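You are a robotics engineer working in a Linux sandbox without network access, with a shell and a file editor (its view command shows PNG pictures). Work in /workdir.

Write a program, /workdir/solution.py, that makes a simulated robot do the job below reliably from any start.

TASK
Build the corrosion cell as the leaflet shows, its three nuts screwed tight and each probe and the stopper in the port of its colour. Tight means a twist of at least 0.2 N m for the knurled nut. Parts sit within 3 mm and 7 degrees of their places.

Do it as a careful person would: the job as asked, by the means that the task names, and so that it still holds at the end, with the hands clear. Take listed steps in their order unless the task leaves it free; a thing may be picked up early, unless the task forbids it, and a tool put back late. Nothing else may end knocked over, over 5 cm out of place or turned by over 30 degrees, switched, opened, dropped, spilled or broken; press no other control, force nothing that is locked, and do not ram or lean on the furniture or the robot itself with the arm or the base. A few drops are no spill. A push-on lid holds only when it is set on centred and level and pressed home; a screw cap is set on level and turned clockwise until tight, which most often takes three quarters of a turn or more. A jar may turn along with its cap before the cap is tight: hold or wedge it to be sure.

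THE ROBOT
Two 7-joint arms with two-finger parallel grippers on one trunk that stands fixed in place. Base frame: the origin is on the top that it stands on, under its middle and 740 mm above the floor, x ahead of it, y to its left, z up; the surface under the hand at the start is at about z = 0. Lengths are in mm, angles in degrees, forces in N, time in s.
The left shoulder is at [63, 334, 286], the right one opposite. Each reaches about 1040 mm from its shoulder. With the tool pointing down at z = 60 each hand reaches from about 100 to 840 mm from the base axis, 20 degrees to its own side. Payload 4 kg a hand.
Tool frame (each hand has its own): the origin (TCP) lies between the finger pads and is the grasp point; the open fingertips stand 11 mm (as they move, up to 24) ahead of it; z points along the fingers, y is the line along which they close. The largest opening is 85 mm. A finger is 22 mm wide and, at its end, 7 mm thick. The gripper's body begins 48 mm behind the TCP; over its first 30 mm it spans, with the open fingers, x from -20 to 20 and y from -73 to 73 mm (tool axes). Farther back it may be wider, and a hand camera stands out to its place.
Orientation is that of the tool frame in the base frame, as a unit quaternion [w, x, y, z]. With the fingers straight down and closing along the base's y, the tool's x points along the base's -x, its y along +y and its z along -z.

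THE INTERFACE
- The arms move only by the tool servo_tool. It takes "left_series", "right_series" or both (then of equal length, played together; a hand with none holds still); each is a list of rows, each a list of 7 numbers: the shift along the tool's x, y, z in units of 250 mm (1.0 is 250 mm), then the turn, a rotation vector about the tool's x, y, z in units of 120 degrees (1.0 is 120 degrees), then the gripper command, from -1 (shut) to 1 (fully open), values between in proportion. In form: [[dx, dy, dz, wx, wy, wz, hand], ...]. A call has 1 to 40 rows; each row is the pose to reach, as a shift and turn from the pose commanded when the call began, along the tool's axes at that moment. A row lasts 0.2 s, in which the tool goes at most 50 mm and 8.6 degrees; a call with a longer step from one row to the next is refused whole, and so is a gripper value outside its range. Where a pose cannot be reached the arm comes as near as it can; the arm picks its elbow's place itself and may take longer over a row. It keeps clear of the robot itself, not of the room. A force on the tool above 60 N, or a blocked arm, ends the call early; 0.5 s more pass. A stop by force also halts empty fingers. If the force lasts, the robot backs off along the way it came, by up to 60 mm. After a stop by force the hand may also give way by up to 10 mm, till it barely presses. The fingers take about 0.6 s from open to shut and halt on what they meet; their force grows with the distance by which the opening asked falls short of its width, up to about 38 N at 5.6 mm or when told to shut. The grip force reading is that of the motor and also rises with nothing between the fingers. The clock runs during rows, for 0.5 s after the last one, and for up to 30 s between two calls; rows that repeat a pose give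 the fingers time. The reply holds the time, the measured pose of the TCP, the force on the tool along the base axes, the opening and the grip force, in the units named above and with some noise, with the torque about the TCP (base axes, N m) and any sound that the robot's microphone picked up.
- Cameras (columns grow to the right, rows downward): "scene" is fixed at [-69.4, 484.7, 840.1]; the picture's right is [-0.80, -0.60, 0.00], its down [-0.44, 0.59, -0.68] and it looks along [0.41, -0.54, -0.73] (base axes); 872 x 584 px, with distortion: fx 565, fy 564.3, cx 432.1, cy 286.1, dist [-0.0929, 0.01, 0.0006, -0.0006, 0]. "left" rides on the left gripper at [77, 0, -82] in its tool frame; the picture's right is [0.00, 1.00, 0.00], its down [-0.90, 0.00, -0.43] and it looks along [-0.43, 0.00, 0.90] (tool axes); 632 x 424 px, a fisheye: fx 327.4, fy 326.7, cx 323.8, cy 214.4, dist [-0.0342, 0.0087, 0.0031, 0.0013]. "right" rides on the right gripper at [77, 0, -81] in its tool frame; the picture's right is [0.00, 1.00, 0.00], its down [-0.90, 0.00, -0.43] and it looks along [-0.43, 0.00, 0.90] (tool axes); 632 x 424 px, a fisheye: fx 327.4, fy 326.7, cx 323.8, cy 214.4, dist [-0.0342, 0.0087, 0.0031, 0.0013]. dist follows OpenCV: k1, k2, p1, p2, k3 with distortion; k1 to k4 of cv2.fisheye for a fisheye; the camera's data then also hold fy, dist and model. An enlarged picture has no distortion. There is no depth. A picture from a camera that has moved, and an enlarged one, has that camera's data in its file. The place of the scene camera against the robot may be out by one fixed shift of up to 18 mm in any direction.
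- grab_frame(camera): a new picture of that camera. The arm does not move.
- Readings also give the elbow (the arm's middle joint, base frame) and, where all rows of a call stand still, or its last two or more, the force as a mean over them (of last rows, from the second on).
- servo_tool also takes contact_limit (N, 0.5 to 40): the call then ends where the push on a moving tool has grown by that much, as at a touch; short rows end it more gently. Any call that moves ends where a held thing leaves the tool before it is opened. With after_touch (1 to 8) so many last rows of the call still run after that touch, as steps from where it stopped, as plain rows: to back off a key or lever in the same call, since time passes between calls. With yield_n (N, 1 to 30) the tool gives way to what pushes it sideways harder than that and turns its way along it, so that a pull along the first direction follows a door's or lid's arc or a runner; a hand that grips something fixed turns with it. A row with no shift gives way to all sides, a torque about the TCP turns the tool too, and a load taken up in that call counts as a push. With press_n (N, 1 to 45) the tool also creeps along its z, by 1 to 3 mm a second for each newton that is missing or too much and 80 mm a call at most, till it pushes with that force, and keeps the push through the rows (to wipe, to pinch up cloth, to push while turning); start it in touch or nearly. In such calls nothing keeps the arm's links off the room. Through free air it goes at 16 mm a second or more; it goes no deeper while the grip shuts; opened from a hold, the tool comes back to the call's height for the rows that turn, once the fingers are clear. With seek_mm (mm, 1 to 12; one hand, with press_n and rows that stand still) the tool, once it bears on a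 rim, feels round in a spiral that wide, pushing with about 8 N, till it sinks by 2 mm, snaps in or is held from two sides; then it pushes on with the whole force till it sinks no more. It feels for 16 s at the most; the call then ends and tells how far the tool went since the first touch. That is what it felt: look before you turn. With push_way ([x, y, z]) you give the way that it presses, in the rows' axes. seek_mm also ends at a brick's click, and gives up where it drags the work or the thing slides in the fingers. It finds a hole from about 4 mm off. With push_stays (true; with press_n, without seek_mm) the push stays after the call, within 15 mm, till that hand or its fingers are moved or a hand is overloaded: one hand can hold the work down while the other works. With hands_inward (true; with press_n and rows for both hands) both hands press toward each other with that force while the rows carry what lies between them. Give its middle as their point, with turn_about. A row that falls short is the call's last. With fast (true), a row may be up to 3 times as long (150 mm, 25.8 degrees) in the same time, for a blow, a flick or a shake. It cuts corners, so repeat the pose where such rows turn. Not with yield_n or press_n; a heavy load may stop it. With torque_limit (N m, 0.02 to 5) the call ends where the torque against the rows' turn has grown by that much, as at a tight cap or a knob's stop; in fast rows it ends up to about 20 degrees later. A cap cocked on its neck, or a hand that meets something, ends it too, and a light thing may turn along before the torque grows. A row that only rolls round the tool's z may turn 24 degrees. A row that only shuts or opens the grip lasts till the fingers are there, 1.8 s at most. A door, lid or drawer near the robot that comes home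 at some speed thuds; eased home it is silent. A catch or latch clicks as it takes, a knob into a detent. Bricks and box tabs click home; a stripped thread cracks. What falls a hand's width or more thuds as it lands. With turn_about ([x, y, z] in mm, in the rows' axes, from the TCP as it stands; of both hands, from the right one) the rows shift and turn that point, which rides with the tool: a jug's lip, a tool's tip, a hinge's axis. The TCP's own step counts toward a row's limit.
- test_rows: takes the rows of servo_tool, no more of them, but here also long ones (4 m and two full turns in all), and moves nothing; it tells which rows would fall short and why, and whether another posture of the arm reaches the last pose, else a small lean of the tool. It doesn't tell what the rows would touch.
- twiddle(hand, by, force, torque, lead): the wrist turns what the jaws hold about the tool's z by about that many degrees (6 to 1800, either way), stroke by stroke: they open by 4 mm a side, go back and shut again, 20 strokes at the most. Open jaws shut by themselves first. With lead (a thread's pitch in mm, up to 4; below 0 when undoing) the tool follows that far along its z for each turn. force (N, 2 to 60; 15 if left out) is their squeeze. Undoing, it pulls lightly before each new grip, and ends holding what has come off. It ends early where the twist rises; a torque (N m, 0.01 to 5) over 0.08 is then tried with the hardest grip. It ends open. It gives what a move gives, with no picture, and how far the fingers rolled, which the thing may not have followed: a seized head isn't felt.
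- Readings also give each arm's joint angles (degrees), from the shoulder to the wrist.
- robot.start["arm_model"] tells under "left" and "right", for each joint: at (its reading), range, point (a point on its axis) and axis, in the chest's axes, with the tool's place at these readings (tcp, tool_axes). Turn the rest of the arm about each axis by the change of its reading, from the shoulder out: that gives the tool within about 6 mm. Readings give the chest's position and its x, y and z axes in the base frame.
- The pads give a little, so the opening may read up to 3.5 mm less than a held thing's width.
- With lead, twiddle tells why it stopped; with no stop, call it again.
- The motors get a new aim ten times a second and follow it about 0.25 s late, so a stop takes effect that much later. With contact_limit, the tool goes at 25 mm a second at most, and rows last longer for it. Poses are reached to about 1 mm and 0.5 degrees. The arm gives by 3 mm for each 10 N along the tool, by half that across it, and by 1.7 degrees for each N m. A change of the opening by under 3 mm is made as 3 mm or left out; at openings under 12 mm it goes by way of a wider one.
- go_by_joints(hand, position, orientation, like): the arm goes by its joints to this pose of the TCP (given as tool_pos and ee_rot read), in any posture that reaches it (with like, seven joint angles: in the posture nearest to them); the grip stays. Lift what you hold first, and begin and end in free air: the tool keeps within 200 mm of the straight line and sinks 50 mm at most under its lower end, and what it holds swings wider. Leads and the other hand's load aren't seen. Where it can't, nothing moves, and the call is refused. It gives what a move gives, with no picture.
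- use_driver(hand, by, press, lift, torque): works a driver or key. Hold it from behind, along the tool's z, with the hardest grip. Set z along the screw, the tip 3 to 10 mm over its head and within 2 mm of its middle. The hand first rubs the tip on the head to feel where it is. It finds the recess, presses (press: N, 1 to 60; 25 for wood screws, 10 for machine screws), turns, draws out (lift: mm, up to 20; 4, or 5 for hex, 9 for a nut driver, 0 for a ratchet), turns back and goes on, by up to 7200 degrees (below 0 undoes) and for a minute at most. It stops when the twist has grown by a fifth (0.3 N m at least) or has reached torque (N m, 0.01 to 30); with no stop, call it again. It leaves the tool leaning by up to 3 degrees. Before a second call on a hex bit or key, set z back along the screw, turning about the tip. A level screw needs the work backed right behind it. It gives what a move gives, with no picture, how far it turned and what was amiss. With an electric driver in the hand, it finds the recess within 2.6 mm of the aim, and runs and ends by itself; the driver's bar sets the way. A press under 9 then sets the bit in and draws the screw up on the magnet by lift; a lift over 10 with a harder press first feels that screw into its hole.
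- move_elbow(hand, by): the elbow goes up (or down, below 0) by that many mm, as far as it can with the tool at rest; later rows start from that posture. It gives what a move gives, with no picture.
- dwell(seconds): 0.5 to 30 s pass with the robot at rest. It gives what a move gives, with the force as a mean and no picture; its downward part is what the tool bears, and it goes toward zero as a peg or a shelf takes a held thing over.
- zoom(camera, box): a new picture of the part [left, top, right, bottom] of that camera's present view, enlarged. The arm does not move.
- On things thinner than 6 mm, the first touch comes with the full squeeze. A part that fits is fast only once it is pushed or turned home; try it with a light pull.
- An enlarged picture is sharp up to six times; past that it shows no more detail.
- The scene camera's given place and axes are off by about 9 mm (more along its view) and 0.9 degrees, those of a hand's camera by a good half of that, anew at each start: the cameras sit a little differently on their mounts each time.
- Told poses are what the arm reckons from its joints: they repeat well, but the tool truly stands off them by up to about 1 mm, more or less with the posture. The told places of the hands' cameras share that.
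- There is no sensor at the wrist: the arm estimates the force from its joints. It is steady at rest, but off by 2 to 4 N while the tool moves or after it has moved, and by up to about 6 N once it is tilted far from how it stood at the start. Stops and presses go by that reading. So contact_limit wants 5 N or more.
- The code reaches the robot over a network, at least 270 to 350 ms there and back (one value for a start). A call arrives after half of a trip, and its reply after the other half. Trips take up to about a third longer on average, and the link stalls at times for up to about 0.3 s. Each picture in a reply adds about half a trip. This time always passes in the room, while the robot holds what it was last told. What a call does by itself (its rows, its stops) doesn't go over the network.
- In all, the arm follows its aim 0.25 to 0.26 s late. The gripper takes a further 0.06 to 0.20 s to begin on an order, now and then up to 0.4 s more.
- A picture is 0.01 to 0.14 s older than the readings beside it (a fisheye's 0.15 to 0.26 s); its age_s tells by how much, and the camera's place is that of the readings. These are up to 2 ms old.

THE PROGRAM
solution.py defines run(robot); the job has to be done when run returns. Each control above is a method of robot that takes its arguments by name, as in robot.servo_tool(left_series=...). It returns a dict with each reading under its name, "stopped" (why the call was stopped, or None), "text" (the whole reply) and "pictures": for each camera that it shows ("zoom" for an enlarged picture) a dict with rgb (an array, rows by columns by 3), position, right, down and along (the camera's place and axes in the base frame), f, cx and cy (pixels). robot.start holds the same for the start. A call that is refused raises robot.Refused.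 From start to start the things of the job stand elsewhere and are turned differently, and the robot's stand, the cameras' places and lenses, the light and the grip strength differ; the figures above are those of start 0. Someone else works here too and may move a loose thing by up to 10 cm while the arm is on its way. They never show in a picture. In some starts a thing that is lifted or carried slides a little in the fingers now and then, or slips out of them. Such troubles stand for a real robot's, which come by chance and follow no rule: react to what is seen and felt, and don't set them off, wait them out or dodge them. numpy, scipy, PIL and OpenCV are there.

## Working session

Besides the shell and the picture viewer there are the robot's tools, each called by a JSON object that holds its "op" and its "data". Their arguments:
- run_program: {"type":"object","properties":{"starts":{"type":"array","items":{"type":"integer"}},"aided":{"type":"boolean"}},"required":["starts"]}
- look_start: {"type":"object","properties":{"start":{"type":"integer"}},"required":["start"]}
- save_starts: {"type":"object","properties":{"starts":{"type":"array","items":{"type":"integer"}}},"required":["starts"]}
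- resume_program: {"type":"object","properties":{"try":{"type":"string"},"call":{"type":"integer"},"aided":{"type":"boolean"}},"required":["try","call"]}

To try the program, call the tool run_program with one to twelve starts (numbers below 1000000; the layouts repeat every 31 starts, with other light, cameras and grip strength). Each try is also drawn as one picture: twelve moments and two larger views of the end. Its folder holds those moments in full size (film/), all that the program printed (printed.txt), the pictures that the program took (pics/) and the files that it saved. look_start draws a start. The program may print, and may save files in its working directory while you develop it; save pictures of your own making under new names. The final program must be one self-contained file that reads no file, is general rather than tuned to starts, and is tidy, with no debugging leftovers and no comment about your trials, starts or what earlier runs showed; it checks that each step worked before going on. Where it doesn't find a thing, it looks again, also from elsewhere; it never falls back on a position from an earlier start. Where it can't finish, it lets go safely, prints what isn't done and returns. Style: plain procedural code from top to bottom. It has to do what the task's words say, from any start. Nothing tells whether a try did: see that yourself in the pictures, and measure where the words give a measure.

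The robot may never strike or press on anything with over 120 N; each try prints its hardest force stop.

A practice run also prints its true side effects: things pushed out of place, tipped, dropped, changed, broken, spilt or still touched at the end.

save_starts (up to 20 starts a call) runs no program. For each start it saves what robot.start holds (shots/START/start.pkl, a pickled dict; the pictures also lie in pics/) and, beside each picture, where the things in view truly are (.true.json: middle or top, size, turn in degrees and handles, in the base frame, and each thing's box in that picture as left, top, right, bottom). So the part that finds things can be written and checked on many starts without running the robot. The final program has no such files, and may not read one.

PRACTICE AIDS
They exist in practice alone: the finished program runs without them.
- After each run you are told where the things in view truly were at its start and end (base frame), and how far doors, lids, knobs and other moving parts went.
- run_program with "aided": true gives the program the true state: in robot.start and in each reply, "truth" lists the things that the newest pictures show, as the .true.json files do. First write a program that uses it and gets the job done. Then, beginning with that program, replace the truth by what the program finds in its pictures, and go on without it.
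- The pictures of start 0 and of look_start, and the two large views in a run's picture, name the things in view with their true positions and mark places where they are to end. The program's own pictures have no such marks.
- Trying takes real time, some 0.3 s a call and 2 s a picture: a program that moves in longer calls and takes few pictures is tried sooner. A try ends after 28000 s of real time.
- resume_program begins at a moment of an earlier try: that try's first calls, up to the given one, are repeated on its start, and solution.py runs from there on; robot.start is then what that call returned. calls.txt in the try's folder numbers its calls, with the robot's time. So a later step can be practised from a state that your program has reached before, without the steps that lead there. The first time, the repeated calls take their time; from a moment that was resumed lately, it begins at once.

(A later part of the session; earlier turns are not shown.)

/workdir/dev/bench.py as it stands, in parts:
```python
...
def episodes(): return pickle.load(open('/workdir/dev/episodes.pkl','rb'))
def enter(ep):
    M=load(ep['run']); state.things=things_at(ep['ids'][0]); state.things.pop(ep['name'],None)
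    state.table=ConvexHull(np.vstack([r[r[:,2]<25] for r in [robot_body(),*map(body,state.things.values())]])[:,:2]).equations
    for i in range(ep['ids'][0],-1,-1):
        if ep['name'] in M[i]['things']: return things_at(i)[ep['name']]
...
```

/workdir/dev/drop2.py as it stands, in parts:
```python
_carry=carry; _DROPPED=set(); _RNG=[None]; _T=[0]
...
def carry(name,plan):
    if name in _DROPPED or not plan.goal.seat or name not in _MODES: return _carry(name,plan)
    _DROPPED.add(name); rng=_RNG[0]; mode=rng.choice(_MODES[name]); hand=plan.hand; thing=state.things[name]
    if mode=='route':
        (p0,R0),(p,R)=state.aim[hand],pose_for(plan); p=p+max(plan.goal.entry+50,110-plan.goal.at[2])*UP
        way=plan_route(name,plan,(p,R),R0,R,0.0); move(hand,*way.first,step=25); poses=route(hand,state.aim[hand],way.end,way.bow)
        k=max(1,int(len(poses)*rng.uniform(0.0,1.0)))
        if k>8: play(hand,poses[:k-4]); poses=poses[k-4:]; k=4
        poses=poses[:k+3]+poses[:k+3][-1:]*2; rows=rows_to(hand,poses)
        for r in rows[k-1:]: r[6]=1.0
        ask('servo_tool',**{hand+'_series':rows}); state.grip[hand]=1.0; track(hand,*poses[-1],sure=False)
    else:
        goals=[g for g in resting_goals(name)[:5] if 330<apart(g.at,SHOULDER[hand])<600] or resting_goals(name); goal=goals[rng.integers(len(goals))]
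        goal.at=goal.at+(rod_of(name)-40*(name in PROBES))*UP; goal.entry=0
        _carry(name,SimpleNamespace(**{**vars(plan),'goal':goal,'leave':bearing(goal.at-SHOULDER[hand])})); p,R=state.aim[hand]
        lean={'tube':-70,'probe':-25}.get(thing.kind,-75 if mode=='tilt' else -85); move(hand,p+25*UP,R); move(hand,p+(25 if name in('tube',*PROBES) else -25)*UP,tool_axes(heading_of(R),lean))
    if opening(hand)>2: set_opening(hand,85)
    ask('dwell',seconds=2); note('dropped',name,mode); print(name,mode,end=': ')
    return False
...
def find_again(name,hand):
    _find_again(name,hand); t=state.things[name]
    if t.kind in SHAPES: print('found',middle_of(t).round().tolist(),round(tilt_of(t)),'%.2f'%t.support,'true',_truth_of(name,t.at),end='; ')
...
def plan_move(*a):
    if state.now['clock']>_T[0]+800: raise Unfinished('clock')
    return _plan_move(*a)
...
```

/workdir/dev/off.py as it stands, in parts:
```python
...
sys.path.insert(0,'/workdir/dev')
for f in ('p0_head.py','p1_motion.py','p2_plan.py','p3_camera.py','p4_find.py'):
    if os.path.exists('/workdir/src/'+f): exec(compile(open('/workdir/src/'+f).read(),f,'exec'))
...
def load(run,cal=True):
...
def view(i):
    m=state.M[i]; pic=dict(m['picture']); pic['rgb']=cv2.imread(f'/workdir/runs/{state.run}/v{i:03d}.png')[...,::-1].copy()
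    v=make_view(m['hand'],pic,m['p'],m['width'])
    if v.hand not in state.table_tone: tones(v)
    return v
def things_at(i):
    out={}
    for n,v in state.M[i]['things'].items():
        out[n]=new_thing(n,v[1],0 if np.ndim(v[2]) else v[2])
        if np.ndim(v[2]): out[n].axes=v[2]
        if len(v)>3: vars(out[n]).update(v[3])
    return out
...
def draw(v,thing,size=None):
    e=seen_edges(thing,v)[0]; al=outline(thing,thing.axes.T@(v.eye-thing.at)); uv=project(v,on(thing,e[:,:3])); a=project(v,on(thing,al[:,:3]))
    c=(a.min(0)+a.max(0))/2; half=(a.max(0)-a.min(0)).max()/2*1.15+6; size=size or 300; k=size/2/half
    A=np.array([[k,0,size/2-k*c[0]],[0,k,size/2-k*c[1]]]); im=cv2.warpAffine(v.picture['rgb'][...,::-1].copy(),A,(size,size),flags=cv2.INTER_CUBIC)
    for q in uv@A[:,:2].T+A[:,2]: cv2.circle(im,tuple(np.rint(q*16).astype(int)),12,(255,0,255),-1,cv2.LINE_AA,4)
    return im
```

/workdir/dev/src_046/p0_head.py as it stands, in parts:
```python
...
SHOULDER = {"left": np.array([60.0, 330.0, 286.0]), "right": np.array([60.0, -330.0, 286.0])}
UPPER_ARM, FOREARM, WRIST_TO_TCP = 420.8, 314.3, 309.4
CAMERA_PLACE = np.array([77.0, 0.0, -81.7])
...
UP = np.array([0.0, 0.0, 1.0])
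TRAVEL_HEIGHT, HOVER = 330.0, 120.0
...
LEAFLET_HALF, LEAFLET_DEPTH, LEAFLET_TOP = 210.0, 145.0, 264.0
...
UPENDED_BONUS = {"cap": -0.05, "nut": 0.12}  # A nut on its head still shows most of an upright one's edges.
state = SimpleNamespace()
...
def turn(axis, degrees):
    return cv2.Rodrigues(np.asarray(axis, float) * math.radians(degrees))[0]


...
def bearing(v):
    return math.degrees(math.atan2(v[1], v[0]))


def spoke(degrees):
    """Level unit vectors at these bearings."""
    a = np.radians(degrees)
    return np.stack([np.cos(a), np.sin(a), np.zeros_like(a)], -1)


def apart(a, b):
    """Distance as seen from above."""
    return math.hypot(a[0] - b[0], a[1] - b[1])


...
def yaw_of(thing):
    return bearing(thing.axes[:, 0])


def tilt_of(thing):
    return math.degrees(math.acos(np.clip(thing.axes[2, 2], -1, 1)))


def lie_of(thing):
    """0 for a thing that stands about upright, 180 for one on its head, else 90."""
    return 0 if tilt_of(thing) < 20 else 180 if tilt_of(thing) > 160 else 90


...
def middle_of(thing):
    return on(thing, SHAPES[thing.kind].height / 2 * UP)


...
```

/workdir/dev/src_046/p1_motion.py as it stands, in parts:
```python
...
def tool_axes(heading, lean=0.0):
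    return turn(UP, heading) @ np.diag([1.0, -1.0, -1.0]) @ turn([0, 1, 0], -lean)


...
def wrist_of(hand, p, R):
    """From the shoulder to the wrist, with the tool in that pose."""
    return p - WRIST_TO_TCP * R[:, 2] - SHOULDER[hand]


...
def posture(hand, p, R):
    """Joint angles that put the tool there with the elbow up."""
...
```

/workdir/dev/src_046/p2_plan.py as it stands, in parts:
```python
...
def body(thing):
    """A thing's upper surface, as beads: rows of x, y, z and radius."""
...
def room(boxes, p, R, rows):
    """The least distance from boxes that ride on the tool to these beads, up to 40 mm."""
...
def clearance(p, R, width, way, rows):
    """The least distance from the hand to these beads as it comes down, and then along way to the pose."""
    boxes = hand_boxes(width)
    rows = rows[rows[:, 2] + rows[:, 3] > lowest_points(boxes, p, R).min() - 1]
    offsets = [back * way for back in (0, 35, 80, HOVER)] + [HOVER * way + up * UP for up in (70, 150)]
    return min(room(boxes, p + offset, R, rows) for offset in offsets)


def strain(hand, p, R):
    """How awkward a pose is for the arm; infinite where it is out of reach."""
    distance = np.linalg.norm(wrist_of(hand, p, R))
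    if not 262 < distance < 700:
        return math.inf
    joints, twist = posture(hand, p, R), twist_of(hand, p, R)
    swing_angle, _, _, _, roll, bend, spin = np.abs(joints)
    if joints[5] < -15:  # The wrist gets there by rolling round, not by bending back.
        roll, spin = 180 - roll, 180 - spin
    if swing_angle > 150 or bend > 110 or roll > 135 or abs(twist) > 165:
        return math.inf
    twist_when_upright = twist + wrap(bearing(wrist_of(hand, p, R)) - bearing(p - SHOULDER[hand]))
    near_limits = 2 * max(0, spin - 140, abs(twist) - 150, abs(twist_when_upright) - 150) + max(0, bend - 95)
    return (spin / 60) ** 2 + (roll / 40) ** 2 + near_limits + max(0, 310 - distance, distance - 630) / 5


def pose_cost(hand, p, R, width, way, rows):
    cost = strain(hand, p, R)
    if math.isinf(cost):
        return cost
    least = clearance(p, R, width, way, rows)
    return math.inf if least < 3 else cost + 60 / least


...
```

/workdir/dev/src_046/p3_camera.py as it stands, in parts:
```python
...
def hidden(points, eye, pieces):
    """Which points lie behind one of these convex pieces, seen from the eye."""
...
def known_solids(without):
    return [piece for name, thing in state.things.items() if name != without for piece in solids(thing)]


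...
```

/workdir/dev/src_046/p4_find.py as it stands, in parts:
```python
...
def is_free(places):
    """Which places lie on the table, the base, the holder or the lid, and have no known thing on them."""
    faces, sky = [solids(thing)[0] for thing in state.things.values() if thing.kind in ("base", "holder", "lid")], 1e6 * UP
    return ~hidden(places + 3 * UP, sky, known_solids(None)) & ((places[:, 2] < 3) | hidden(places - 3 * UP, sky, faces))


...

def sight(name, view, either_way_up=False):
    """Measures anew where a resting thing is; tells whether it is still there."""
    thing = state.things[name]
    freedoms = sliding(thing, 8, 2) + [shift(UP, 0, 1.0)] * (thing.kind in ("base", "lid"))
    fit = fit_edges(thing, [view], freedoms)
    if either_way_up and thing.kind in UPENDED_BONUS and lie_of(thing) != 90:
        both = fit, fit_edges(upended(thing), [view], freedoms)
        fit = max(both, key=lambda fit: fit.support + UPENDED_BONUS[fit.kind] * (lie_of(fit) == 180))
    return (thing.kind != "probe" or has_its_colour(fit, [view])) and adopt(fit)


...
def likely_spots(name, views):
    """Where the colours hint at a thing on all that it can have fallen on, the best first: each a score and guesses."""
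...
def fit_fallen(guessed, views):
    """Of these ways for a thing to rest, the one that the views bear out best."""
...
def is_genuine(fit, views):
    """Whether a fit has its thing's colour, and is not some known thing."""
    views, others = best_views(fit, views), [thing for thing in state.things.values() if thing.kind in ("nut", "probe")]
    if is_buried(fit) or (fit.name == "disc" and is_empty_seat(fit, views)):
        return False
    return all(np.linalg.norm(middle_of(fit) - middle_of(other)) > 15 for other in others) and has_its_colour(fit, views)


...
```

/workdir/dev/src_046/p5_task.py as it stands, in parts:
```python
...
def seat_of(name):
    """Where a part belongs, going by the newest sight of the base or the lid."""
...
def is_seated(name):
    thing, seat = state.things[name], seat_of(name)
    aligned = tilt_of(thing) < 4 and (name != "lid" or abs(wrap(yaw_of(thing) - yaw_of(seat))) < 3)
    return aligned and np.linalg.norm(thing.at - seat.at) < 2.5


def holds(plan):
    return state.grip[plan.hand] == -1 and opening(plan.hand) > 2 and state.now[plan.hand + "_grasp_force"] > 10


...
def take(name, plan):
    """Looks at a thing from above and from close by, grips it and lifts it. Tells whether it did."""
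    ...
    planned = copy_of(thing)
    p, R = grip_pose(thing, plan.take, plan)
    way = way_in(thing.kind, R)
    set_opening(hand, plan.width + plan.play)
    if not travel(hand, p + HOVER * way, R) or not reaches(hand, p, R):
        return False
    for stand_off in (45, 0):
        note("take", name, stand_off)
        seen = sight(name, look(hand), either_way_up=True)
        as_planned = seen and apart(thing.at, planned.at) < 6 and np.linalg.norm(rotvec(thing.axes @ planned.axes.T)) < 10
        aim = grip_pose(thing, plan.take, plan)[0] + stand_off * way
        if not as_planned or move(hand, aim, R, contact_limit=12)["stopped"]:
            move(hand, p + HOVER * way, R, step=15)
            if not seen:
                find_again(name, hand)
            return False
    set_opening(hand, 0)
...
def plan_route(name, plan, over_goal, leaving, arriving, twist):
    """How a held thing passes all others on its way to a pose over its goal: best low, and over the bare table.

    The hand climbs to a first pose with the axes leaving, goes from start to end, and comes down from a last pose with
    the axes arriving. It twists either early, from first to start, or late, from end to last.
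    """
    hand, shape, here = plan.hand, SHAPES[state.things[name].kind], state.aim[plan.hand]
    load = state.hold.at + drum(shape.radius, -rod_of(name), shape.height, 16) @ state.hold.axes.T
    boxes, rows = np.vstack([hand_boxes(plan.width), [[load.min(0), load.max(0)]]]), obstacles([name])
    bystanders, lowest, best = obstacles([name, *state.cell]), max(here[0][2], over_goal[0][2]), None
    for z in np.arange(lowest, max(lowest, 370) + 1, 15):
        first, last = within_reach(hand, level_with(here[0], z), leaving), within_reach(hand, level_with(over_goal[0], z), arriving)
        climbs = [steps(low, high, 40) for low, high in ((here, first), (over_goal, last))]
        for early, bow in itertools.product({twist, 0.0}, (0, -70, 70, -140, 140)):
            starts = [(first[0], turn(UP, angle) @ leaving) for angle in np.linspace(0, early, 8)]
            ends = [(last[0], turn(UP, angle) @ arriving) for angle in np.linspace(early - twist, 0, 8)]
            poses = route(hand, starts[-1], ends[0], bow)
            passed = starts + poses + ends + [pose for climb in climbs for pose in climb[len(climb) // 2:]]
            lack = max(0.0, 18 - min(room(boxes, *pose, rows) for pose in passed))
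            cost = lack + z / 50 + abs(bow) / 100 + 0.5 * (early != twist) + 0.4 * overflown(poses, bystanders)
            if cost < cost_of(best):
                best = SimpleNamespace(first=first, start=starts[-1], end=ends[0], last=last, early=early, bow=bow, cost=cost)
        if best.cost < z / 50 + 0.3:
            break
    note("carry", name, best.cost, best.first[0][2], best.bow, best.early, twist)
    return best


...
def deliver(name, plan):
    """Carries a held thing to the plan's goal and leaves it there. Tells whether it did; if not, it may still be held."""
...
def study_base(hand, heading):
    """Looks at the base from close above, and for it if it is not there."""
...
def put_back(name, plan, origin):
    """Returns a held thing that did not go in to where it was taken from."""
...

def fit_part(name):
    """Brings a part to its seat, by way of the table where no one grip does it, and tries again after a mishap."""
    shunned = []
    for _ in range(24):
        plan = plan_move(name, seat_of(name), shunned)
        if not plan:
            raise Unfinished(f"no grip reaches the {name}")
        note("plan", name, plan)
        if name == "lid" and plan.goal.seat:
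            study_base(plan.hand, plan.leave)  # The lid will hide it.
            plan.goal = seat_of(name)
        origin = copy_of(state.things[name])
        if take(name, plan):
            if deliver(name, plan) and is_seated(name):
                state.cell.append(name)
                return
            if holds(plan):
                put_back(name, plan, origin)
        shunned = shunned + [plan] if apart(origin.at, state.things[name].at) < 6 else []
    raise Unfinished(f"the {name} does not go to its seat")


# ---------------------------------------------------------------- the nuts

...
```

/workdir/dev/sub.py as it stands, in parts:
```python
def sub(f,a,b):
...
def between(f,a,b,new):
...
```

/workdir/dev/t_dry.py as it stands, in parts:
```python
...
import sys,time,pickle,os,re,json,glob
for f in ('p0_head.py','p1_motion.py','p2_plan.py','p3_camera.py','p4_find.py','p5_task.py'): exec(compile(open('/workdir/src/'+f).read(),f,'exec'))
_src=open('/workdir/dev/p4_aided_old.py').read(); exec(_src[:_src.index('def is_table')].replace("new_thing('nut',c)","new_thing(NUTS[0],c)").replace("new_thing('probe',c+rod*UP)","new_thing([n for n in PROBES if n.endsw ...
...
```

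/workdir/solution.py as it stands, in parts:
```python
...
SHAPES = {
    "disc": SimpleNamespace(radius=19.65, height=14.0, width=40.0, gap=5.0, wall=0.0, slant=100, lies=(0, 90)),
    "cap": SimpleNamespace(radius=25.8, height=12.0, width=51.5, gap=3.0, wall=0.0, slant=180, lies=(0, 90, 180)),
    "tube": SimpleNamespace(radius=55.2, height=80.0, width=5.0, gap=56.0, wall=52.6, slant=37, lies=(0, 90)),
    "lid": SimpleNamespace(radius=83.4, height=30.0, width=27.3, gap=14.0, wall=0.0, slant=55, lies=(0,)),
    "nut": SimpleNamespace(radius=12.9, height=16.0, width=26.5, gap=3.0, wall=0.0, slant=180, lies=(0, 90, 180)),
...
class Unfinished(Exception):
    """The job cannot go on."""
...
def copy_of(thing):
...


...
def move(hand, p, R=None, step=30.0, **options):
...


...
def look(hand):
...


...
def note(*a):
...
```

```bash
cd /workdir && export OMP_NUM_THREADS=1 && cp dev/episodes.pkl dev/episodes_old.pkl && timeout 500 python3 dev/bench.py | cut -c1-1500; cat > dev/t_263.py <<'E'
from bench import *
E=[e for e in episodes() if e['run']=='047_start263' and e['name']=='first nut']
ep=E[0]; print(ep['true'],ep['kinds'])
lost=enter(ep); print(state.things['lid'].at)
views=[view(i) for i in ep['ids'][:6]]
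for score,g in likely_spots(ep['name'],views[:3])[:5]:
    f=fit_fallen(g,views); print('%.2f'%score,g[0].at,middle_of(f),tilt_of(f),f.support,f.count,is_genuine(f,views))
    if apart(f.at,ep['true']['centre'])<15: cv2.imwrite('/workdir/pics/m.png',np.hstack([draw(v,f) for v in views]))
E
cd dev && python3 t_263.py
```

```text
330 Counter({('nut', True): 80, ('disc', True): 48, ('tube', True): 42, ('cap', True): 41, ('lid', True): 34, ('nut', False): 18, ('graphite electrode', True): 14, ('reference electrode', True): 13, ('temperature probe', True): 13, ('port stopper', True): 13, ('gas tube', True): 5, ('temperature probe', False): 4, ('cap', False): 2, ('tube', False): 1, ('reference electrode', False): 1, ('graphite electrode', False): 1})
[(20, '01511', 'tube', 'OOO'), (26, '01631', 'second nu', 'OOOccc'), (37, '01639', 'first nut', 'OOOc'), (38, '01639', 'first nut', 'OOOccc'), (39, '01639', 'second nu', 'OOO'), (40, '01639', 'second nu', 'OOO'), (41, '01639', 'second nu', 'OOO'), (42, '01639', 'second nu', 'OOOccc'), (43, '01639', 'reference', 'OOOccc'), (44, '01639', 'temperatu', 'OOOccccccSSS'), (45, '01639', 'temperatu', 'OOOccccccSSS'), (46, '01639', 'temperatu', 'OOOcccccSSSS'), (47, '01639', 'temperatu', 'OOOccccccSSS'), (88, '01747', 'second nu', 'OOOccc'), (89, '01747', 'first gra', 'OOccc'), (116, '01994', 'second nu', 'OOccc'), (121, '01996', 'first nut', 'OOOccc'), (236, '047248', 'third nut', 'OOOccc'), (242, '047250', 'first nut', 'OOOccc'), (243, '047250', 'second nu', 'OOOccc'), (262, '047253', 'first nut', 'OOOccc'), (263, '047253', 'first nut', 'OOccc'), (267, '047255', 'cap', 'OOOccc'), (271, '047255', 'first nut', 'OOOccc'), (282, '047260', 'third nut', 'OOOccc'), (294, '047263', 'cap', 'OOOccc'), (326, '047267', 'third nut', 'OOOccc')]
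{'name': 'knurled nut', 'centre': [229.0, 48.0, 118.0], 'size': [26.0, 26.0, 16.0], 'yaw': -38.0, 'tilt': 90, 'foot_top_z': [99.0, 136.0]} OOOcccccccccSSSSSScccccccccSSSSSScccccccccSSSSSSccccccccc
[211.94  29.54  94.09]
0.73 [231.  42. 100.] [224.56  47.91 112.9 ] 90.0 0.40995925664901733 221 True
0.72 [231.    42.   104.09] [230.32  46.98 118.78] 88.778702538234 0.665262758731842 264 True
0.51 [201.   0. 100.] [206.4    9.64 112.9 ] 90.0 0.30871349573135376 233 False
0.50 [198.   6. 100.] [206.38  15.8  112.9 ] 89.99999999999999 0.3127985894680023 253 False
0.49 [201.     3.   104.09] [202.33   6.18 116.99] 90.0 0.2832079231739044 226 True
```

```bash
cd /workdir && python3 - <<'E'
import glob,re
# flips of lie in consecutive fits during take
for f in sorted(glob.glob('/workdir/runs/0[1-4]*_start*/log.txt')):
    if f.split('/')[-2]<'018': continue
    last={}; tag=None; truth=None
    for l in open(f):
        m=re.match(r'## \S+ \S+ take (.*) (\d+)$',l)
        if m: tag=(m[1],m[2]); continue
        if l.startswith('   truth'): truth=l.strip()[:90]
        m=re.match(r'## \S+ \S+ found (.*?) \[.*?\] \[(.*?)\]',l)
        if m: last[m[1]]=0 if float(m[2].split(',')[2])>0.9 else 180 if float(m[2].split(',')[2])<-0.9 else 90
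        m=re.match(r'## \S+ \S+ fit (.*?) \[.*\] (\S+) (\S+) (\S+)$',l)
        if m and ('nut' in m[1] or m[1]=='cap'):
            lie=0 if float(m[3])<20 else 180 if float(m[3])>160 else 90
            if tag and tag[0]==m[1] and {lie,last.get(m[1],0)}=={0,180}: print(f.split('/')[-2],tag,last.get(m[1],0),'->',lie,m[4],truth)
            if float(m[4])>0.47: last[m[1]]=lie
            tag=None
E
```

```text
019_start96 ('second nut', '45') 0 -> 180 0.07 truth 63 [([446.0, -415.0, 8.0], 85.0, 0, [0.0, 16.0])]
025_start159 ('second nut', '0') 0 -> 180 0.04 truth 74 [([413.0, 119.0, 8.0], -162.0, 0, [0.0, 16.0])]
046_start223 ('first nut', '0') 0 -> 180 0.02 truth 64 [([225.0, -111.0, 8.0], 112.0, 0, [0.0, 16.0])]
047_start248 ('third nut', '45') 0 -> 180 0.73 truth 155 [([376.0, -121.0, 112.0], -137.0, 180, [104.0, 120.0])]
047_start248 ('third nut', '45') 0 -> 180 0.73 truth 170 [([376.0, -121.0, 112.0], -137.0, 180, [104.0, 120.0])]
047_start250 ('first nut', '0') 0 -> 180 0.08 truth 117 [([217.0, -90.0, 8.0], -98.0, 0, [0.0, 16.0])]
047_start251 ('first nut', '0') 180 -> 0 0.73 truth 111 [([487.0, -245.0, 8.0], 66.0, 180, [0.0, 16.0])]
047_start251 ('first nut', '45') 0 -> 180 0.93 truth 112 [([487.0, -245.0, 8.0], 66.0, 180, [0.0, 16.0])]
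047_start251 ('first nut', '0') 180 -> 0 0.80 truth 114 [([487.0, -245.0, 8.0], 66.0, 180, [0.0, 16.0])]
047_start251 ('first nut', '45') 0 -> 180 0.94 truth 115 [([487.0, -245.0, 8.0], 66.0, 180, [0.0, 16.0])]
047_start251 ('second nut', '0') 180 -> 0 0.79 truth 185 [([440.0, 152.0, 8.0], 136.0, 180, [0.0, 16.0])]
047_start251 ('second nut', '45') 0 -> 180 0.83 truth 186 [([440.0, 152.0, 8.0], 136.0, 180, [0.0, 16.0])]
047_start253 ('first nut', '0') 0 -> 180 0.03 truth 139 [([114.0, -90.0, 8.0], -141.0, 0, [0.0, 16.0])]
```

```bash
cd /workdir && python3 - <<'E'
import sys; sys.path.insert(0,'dev')
from sub import *
sub('p4_find.py','return ~hidden(places + 3 * UP, sky, known_solids(None))','return ~hidden(places + UP, sky, known_solids(None))')
sub('p4_find.py','''def sight(name, view, either_way_up=False):
    """Measures anew where a resting thing is; tells whether it is still there."""''','''def sight(name, view, maybe_upended=False):
    """Measures anew where a resting thing is; tells whether it is still there."""''')
sub('p4_find.py','if either_way_up and thing.kind in UPENDED_BONUS and lie_of(thing) != 90:','if maybe_upended and thing.kind in UPENDED_BONUS and lie_of(thing) == 0:')
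sub('p5_task.py','either_way_up=True','maybe_upended=True')
sub('p2_plan.py','''def strain(hand, p, R):''','''def forearm_room(hand, p, R):
    """The least distance from the forearm to the leaflet, the one thing that stands as high, less the elbow's sway."""
    wrist = wrist_of(hand, p, R)
    if SHOULDER[hand][2] + wrist[2] > LEAFLET_TOP + 60:
        return math.inf
    elbow = turn(spoke(bearing(wrist) + 90), posture(hand, p, R)[1]) @ (UPPER_ARM * UP)
    forearm = SHOULDER[hand] + np.linspace(elbow, wrist, 12)
    return np.linalg.norm(forearm[:, None] - body(state.things["leaflet"])[:, :3], axis=2).min() - FOREARM_RADIUS - 20


def strain(hand, p, R):''')
sub('p2_plan.py','''    least = clearance(p, R, width, way, rows)
''','''    least = min(clearance(p, R, width, way, rows), *(forearm_room(hand, p + back * way, R) for back in (0, HOVER)))
''')
sub('p0_head.py','UPPER_ARM, FOREARM, WRIST_TO_TCP = 420.8, 314.3, 309.4','UPPER_ARM, FOREARM, FOREARM_RADIUS, WRIST_TO_TCP = 420.8, 314.3, 45.0, 309.4')
sub('p5_task.py','''lack = max(0.0, 18 - min(room(boxes, *pose, rows) for pose in passed))''','''lack = max(0.0, 18 - min(min(room(boxes, *pose, rows), forearm_room(hand, *pose)) for pose in passed))''')
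E
cat > dev/t_fore.py <<'E'
from off import *
for run,poses in (('047_start251',[('right',[528.8,78.7,100.8],140,-55),('right',[508.5,111.4,88.6],140,-55),('right',[477.8,50.8,104.1],110,-50)]),('019_start96',[])):
    M=load(run); state.things=things_at(len(M)-1); print(state.things['leaflet'].at,yaw_of(state.things['leaflet']))
    for h,p,hd,l in poses:
        t=time.time(); print(forearm_room(h,np.array(p),tool_axes(hd,l)),time.time()-t)
E
cd dev && python3 t_fore.py; grep -n -B22 "leant" ../runs/019_start96/log.txt | grep -E "plan|leant" | cut -c1-300;  grep -n -A12 "leant" ../runs/019_start96/log.txt | cut -c1-200; sed -n 790,830p ../runs/019_start96/log.txt | grep plan | cut -c1-300
```

```text
[ 506.24 -325.12    0.  ] -89.29166187339308
-23.15295127457373 0.0009992122650146484
-17.599735632319643 0.0005936622619628906
33.2030064532824 0.0005431175231933594
[ 504.91 -324.05    0.  ] -89.11580658431303
827:   567 servo r [501.4, 87.5, 88.4] F [3.3, 1.4, -0.1] Tz 0.55 w 26.7 38.1 j [18, 86, -41, 21, -7, 106, 116]  ['the right forearm leant on something, up to 13 N']
827:   567 servo r [501.4, 87.5, 88.4] F [3.3, 1.4, -0.1] Tz 0.55 w 26.7 38.1 j [18, 86, -41, 21, -7, 106, 116]  ['the right forearm leant on something, up to 13 N']
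828-## 1347 1471 over first nut
829-   truth 120 [([489.0, 94.0, 71.0], 112.0, 0, [63.0, 79.0])]
830-   view 120
831-## 1348 1474 fit first nut [488.3, 94.7, 64.01] [0.02, -0.11, 1.21] 69.67 0.05 0.85
832-   570 servo r [423.1, 132.3, 35.0] F [3.8, 1.0, -2.2] Tz 0.49 w 26.7 37.5 j [17, 82, -41, 46, -8, 84, 118] {'contact_limit': 12} 
833-## 1354 1479 enter first nut (0, 0)
834-   truth 121 [([411.0, 139.0, 17.0], 112.0, 0, [9.0, 25.0])]
835-   view 121
836-## 1355 1481 fit first nut [410.43, 139.68, 10.52] [0.13, -0.12, 0.31] 69.67 0.05 0.78
837-   573 servo r [423.6, 132.4, 25.6] F [2.8, 0.3, -0.5] Tz 0.59 w 26.7 38.0 j [17, 84, -41, 45, -7, 84, 118] {'contact_limit': 8} ["stopped in row 7 (right hand): the force on the tool changed by a
838-## 1358 1484 touch first nut [0.62, -0.19, 1.19]
839-   574 servo r [423.6, 132.4, 25.6] F [2.8, 0.6, -1.1] Tz 0.58 w 39.7 0.1 j [17, 84, -41, 45, -7, 84, 118]  
## 1311 1442 plan first nut {lean=35 tip=-90.00 side=1 skew=0 width=26.50 hand=right take=-179.96 leave=150.00 goal={name=first nut kind=nut at=[410.0, 140.0, 0.0] axes=[[1.0, 0.0, 0.0], [0.0, 1.0, 0.0], [0.0, 0.0, 1.0]] in_port=False entry=0.00 seat=False} cost=80.38}
```

```bash
cd /workdir && python3 - <<'E'
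import sys; sys.path.insert(0,'dev')
from sub import *
between('p5_task.py','def fit_part(name):','# ---------------------------------------------------------------- the nuts','''def mend_cell(plan):
    """Checks that a fall has not knocked the open cell's topmost part from its seat, and fits that part anew if it has."""
    name = state.cell[-1]
    study_base(plan.hand, plan.leave)
    note("mend", name)
    if not (sight(name, look(plan.hand)) and is_seated(name)):
        find_again(name, plan.hand)
        if not is_seated(name):
            fit_part(state.cell.pop(), fell=True)


def fit_part(name, fell=False):
    """Brings a part to its seat, by way of the table where no one grip does it, and tries again after a mishap."""
    shunned = []
    for _ in range(24):
        plan = plan_move(name, seat_of(name), shunned)
        if not plan:
            raise Unfinished(f"no grip reaches the {name}")
        note("plan", name, plan)
        origin = copy_of(state.things[name])
        if fell and plan.goal.seat and name in ("cap", "tube", "lid") and apart(origin.at, plan.goal.at) > SHAPES[name].radius + 20:
            mend_cell(plan)
            fell = False
            continue
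        if name == "lid" and plan.goal.seat:
            study_base(plan.hand, plan.leave)  # The lid will hide it.
            plan.goal = seat_of(name)
        if take(name, plan):
            arrived = deliver(name, plan)
            if arrived and is_seated(name):
                state.cell.append(name)
                return
            fell = fell or not (arrived or holds(plan))
            if holds(plan):
                put_back(name, plan, origin)
        shunned = shunned + [plan] if apart(origin.at, state.things[name].at) < 6 else []
    raise Unfinished(f"the {name} does not go to its seat")


''')
s=open('dev/drop2.py').read()
s=s.replace("""    else:
        goals=[g""","""    elif mode=='cell':
        if not _carry(name,plan): return False
        p,R=state.aim[hand]; p=p+rng.uniform(8,{'disc':30,'cap':30,'tube':45,'lid':50}.get(thing.kind,35))*spoke(rng.uniform(0,360))+rng.uniform(0,25)*UP
        move(hand,p,R,contact_limit=10)
    else:
        goals=[g""")
open('dev/drop2.py','w').write(s)
E
cat > /tmp/cfg.py <<'E'
_PARTS=['disc','cap','tube','lid','first nut','second nut']
_MODES={n:['cell'] for n in _PARTS}
E
./build.sh dev; python3 dev/lint.py | grep -v "unused local"; cat dev/drop2.py /tmp/cfg.py >> solution.py; sed -i 's/_T\[0\]+800/_T[0]+1200/' solution.py; python3 -c "import ast;ast.parse(open('/workdir/solution.py').read())"
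```

```text
1997 solution.py
unused globals []
```

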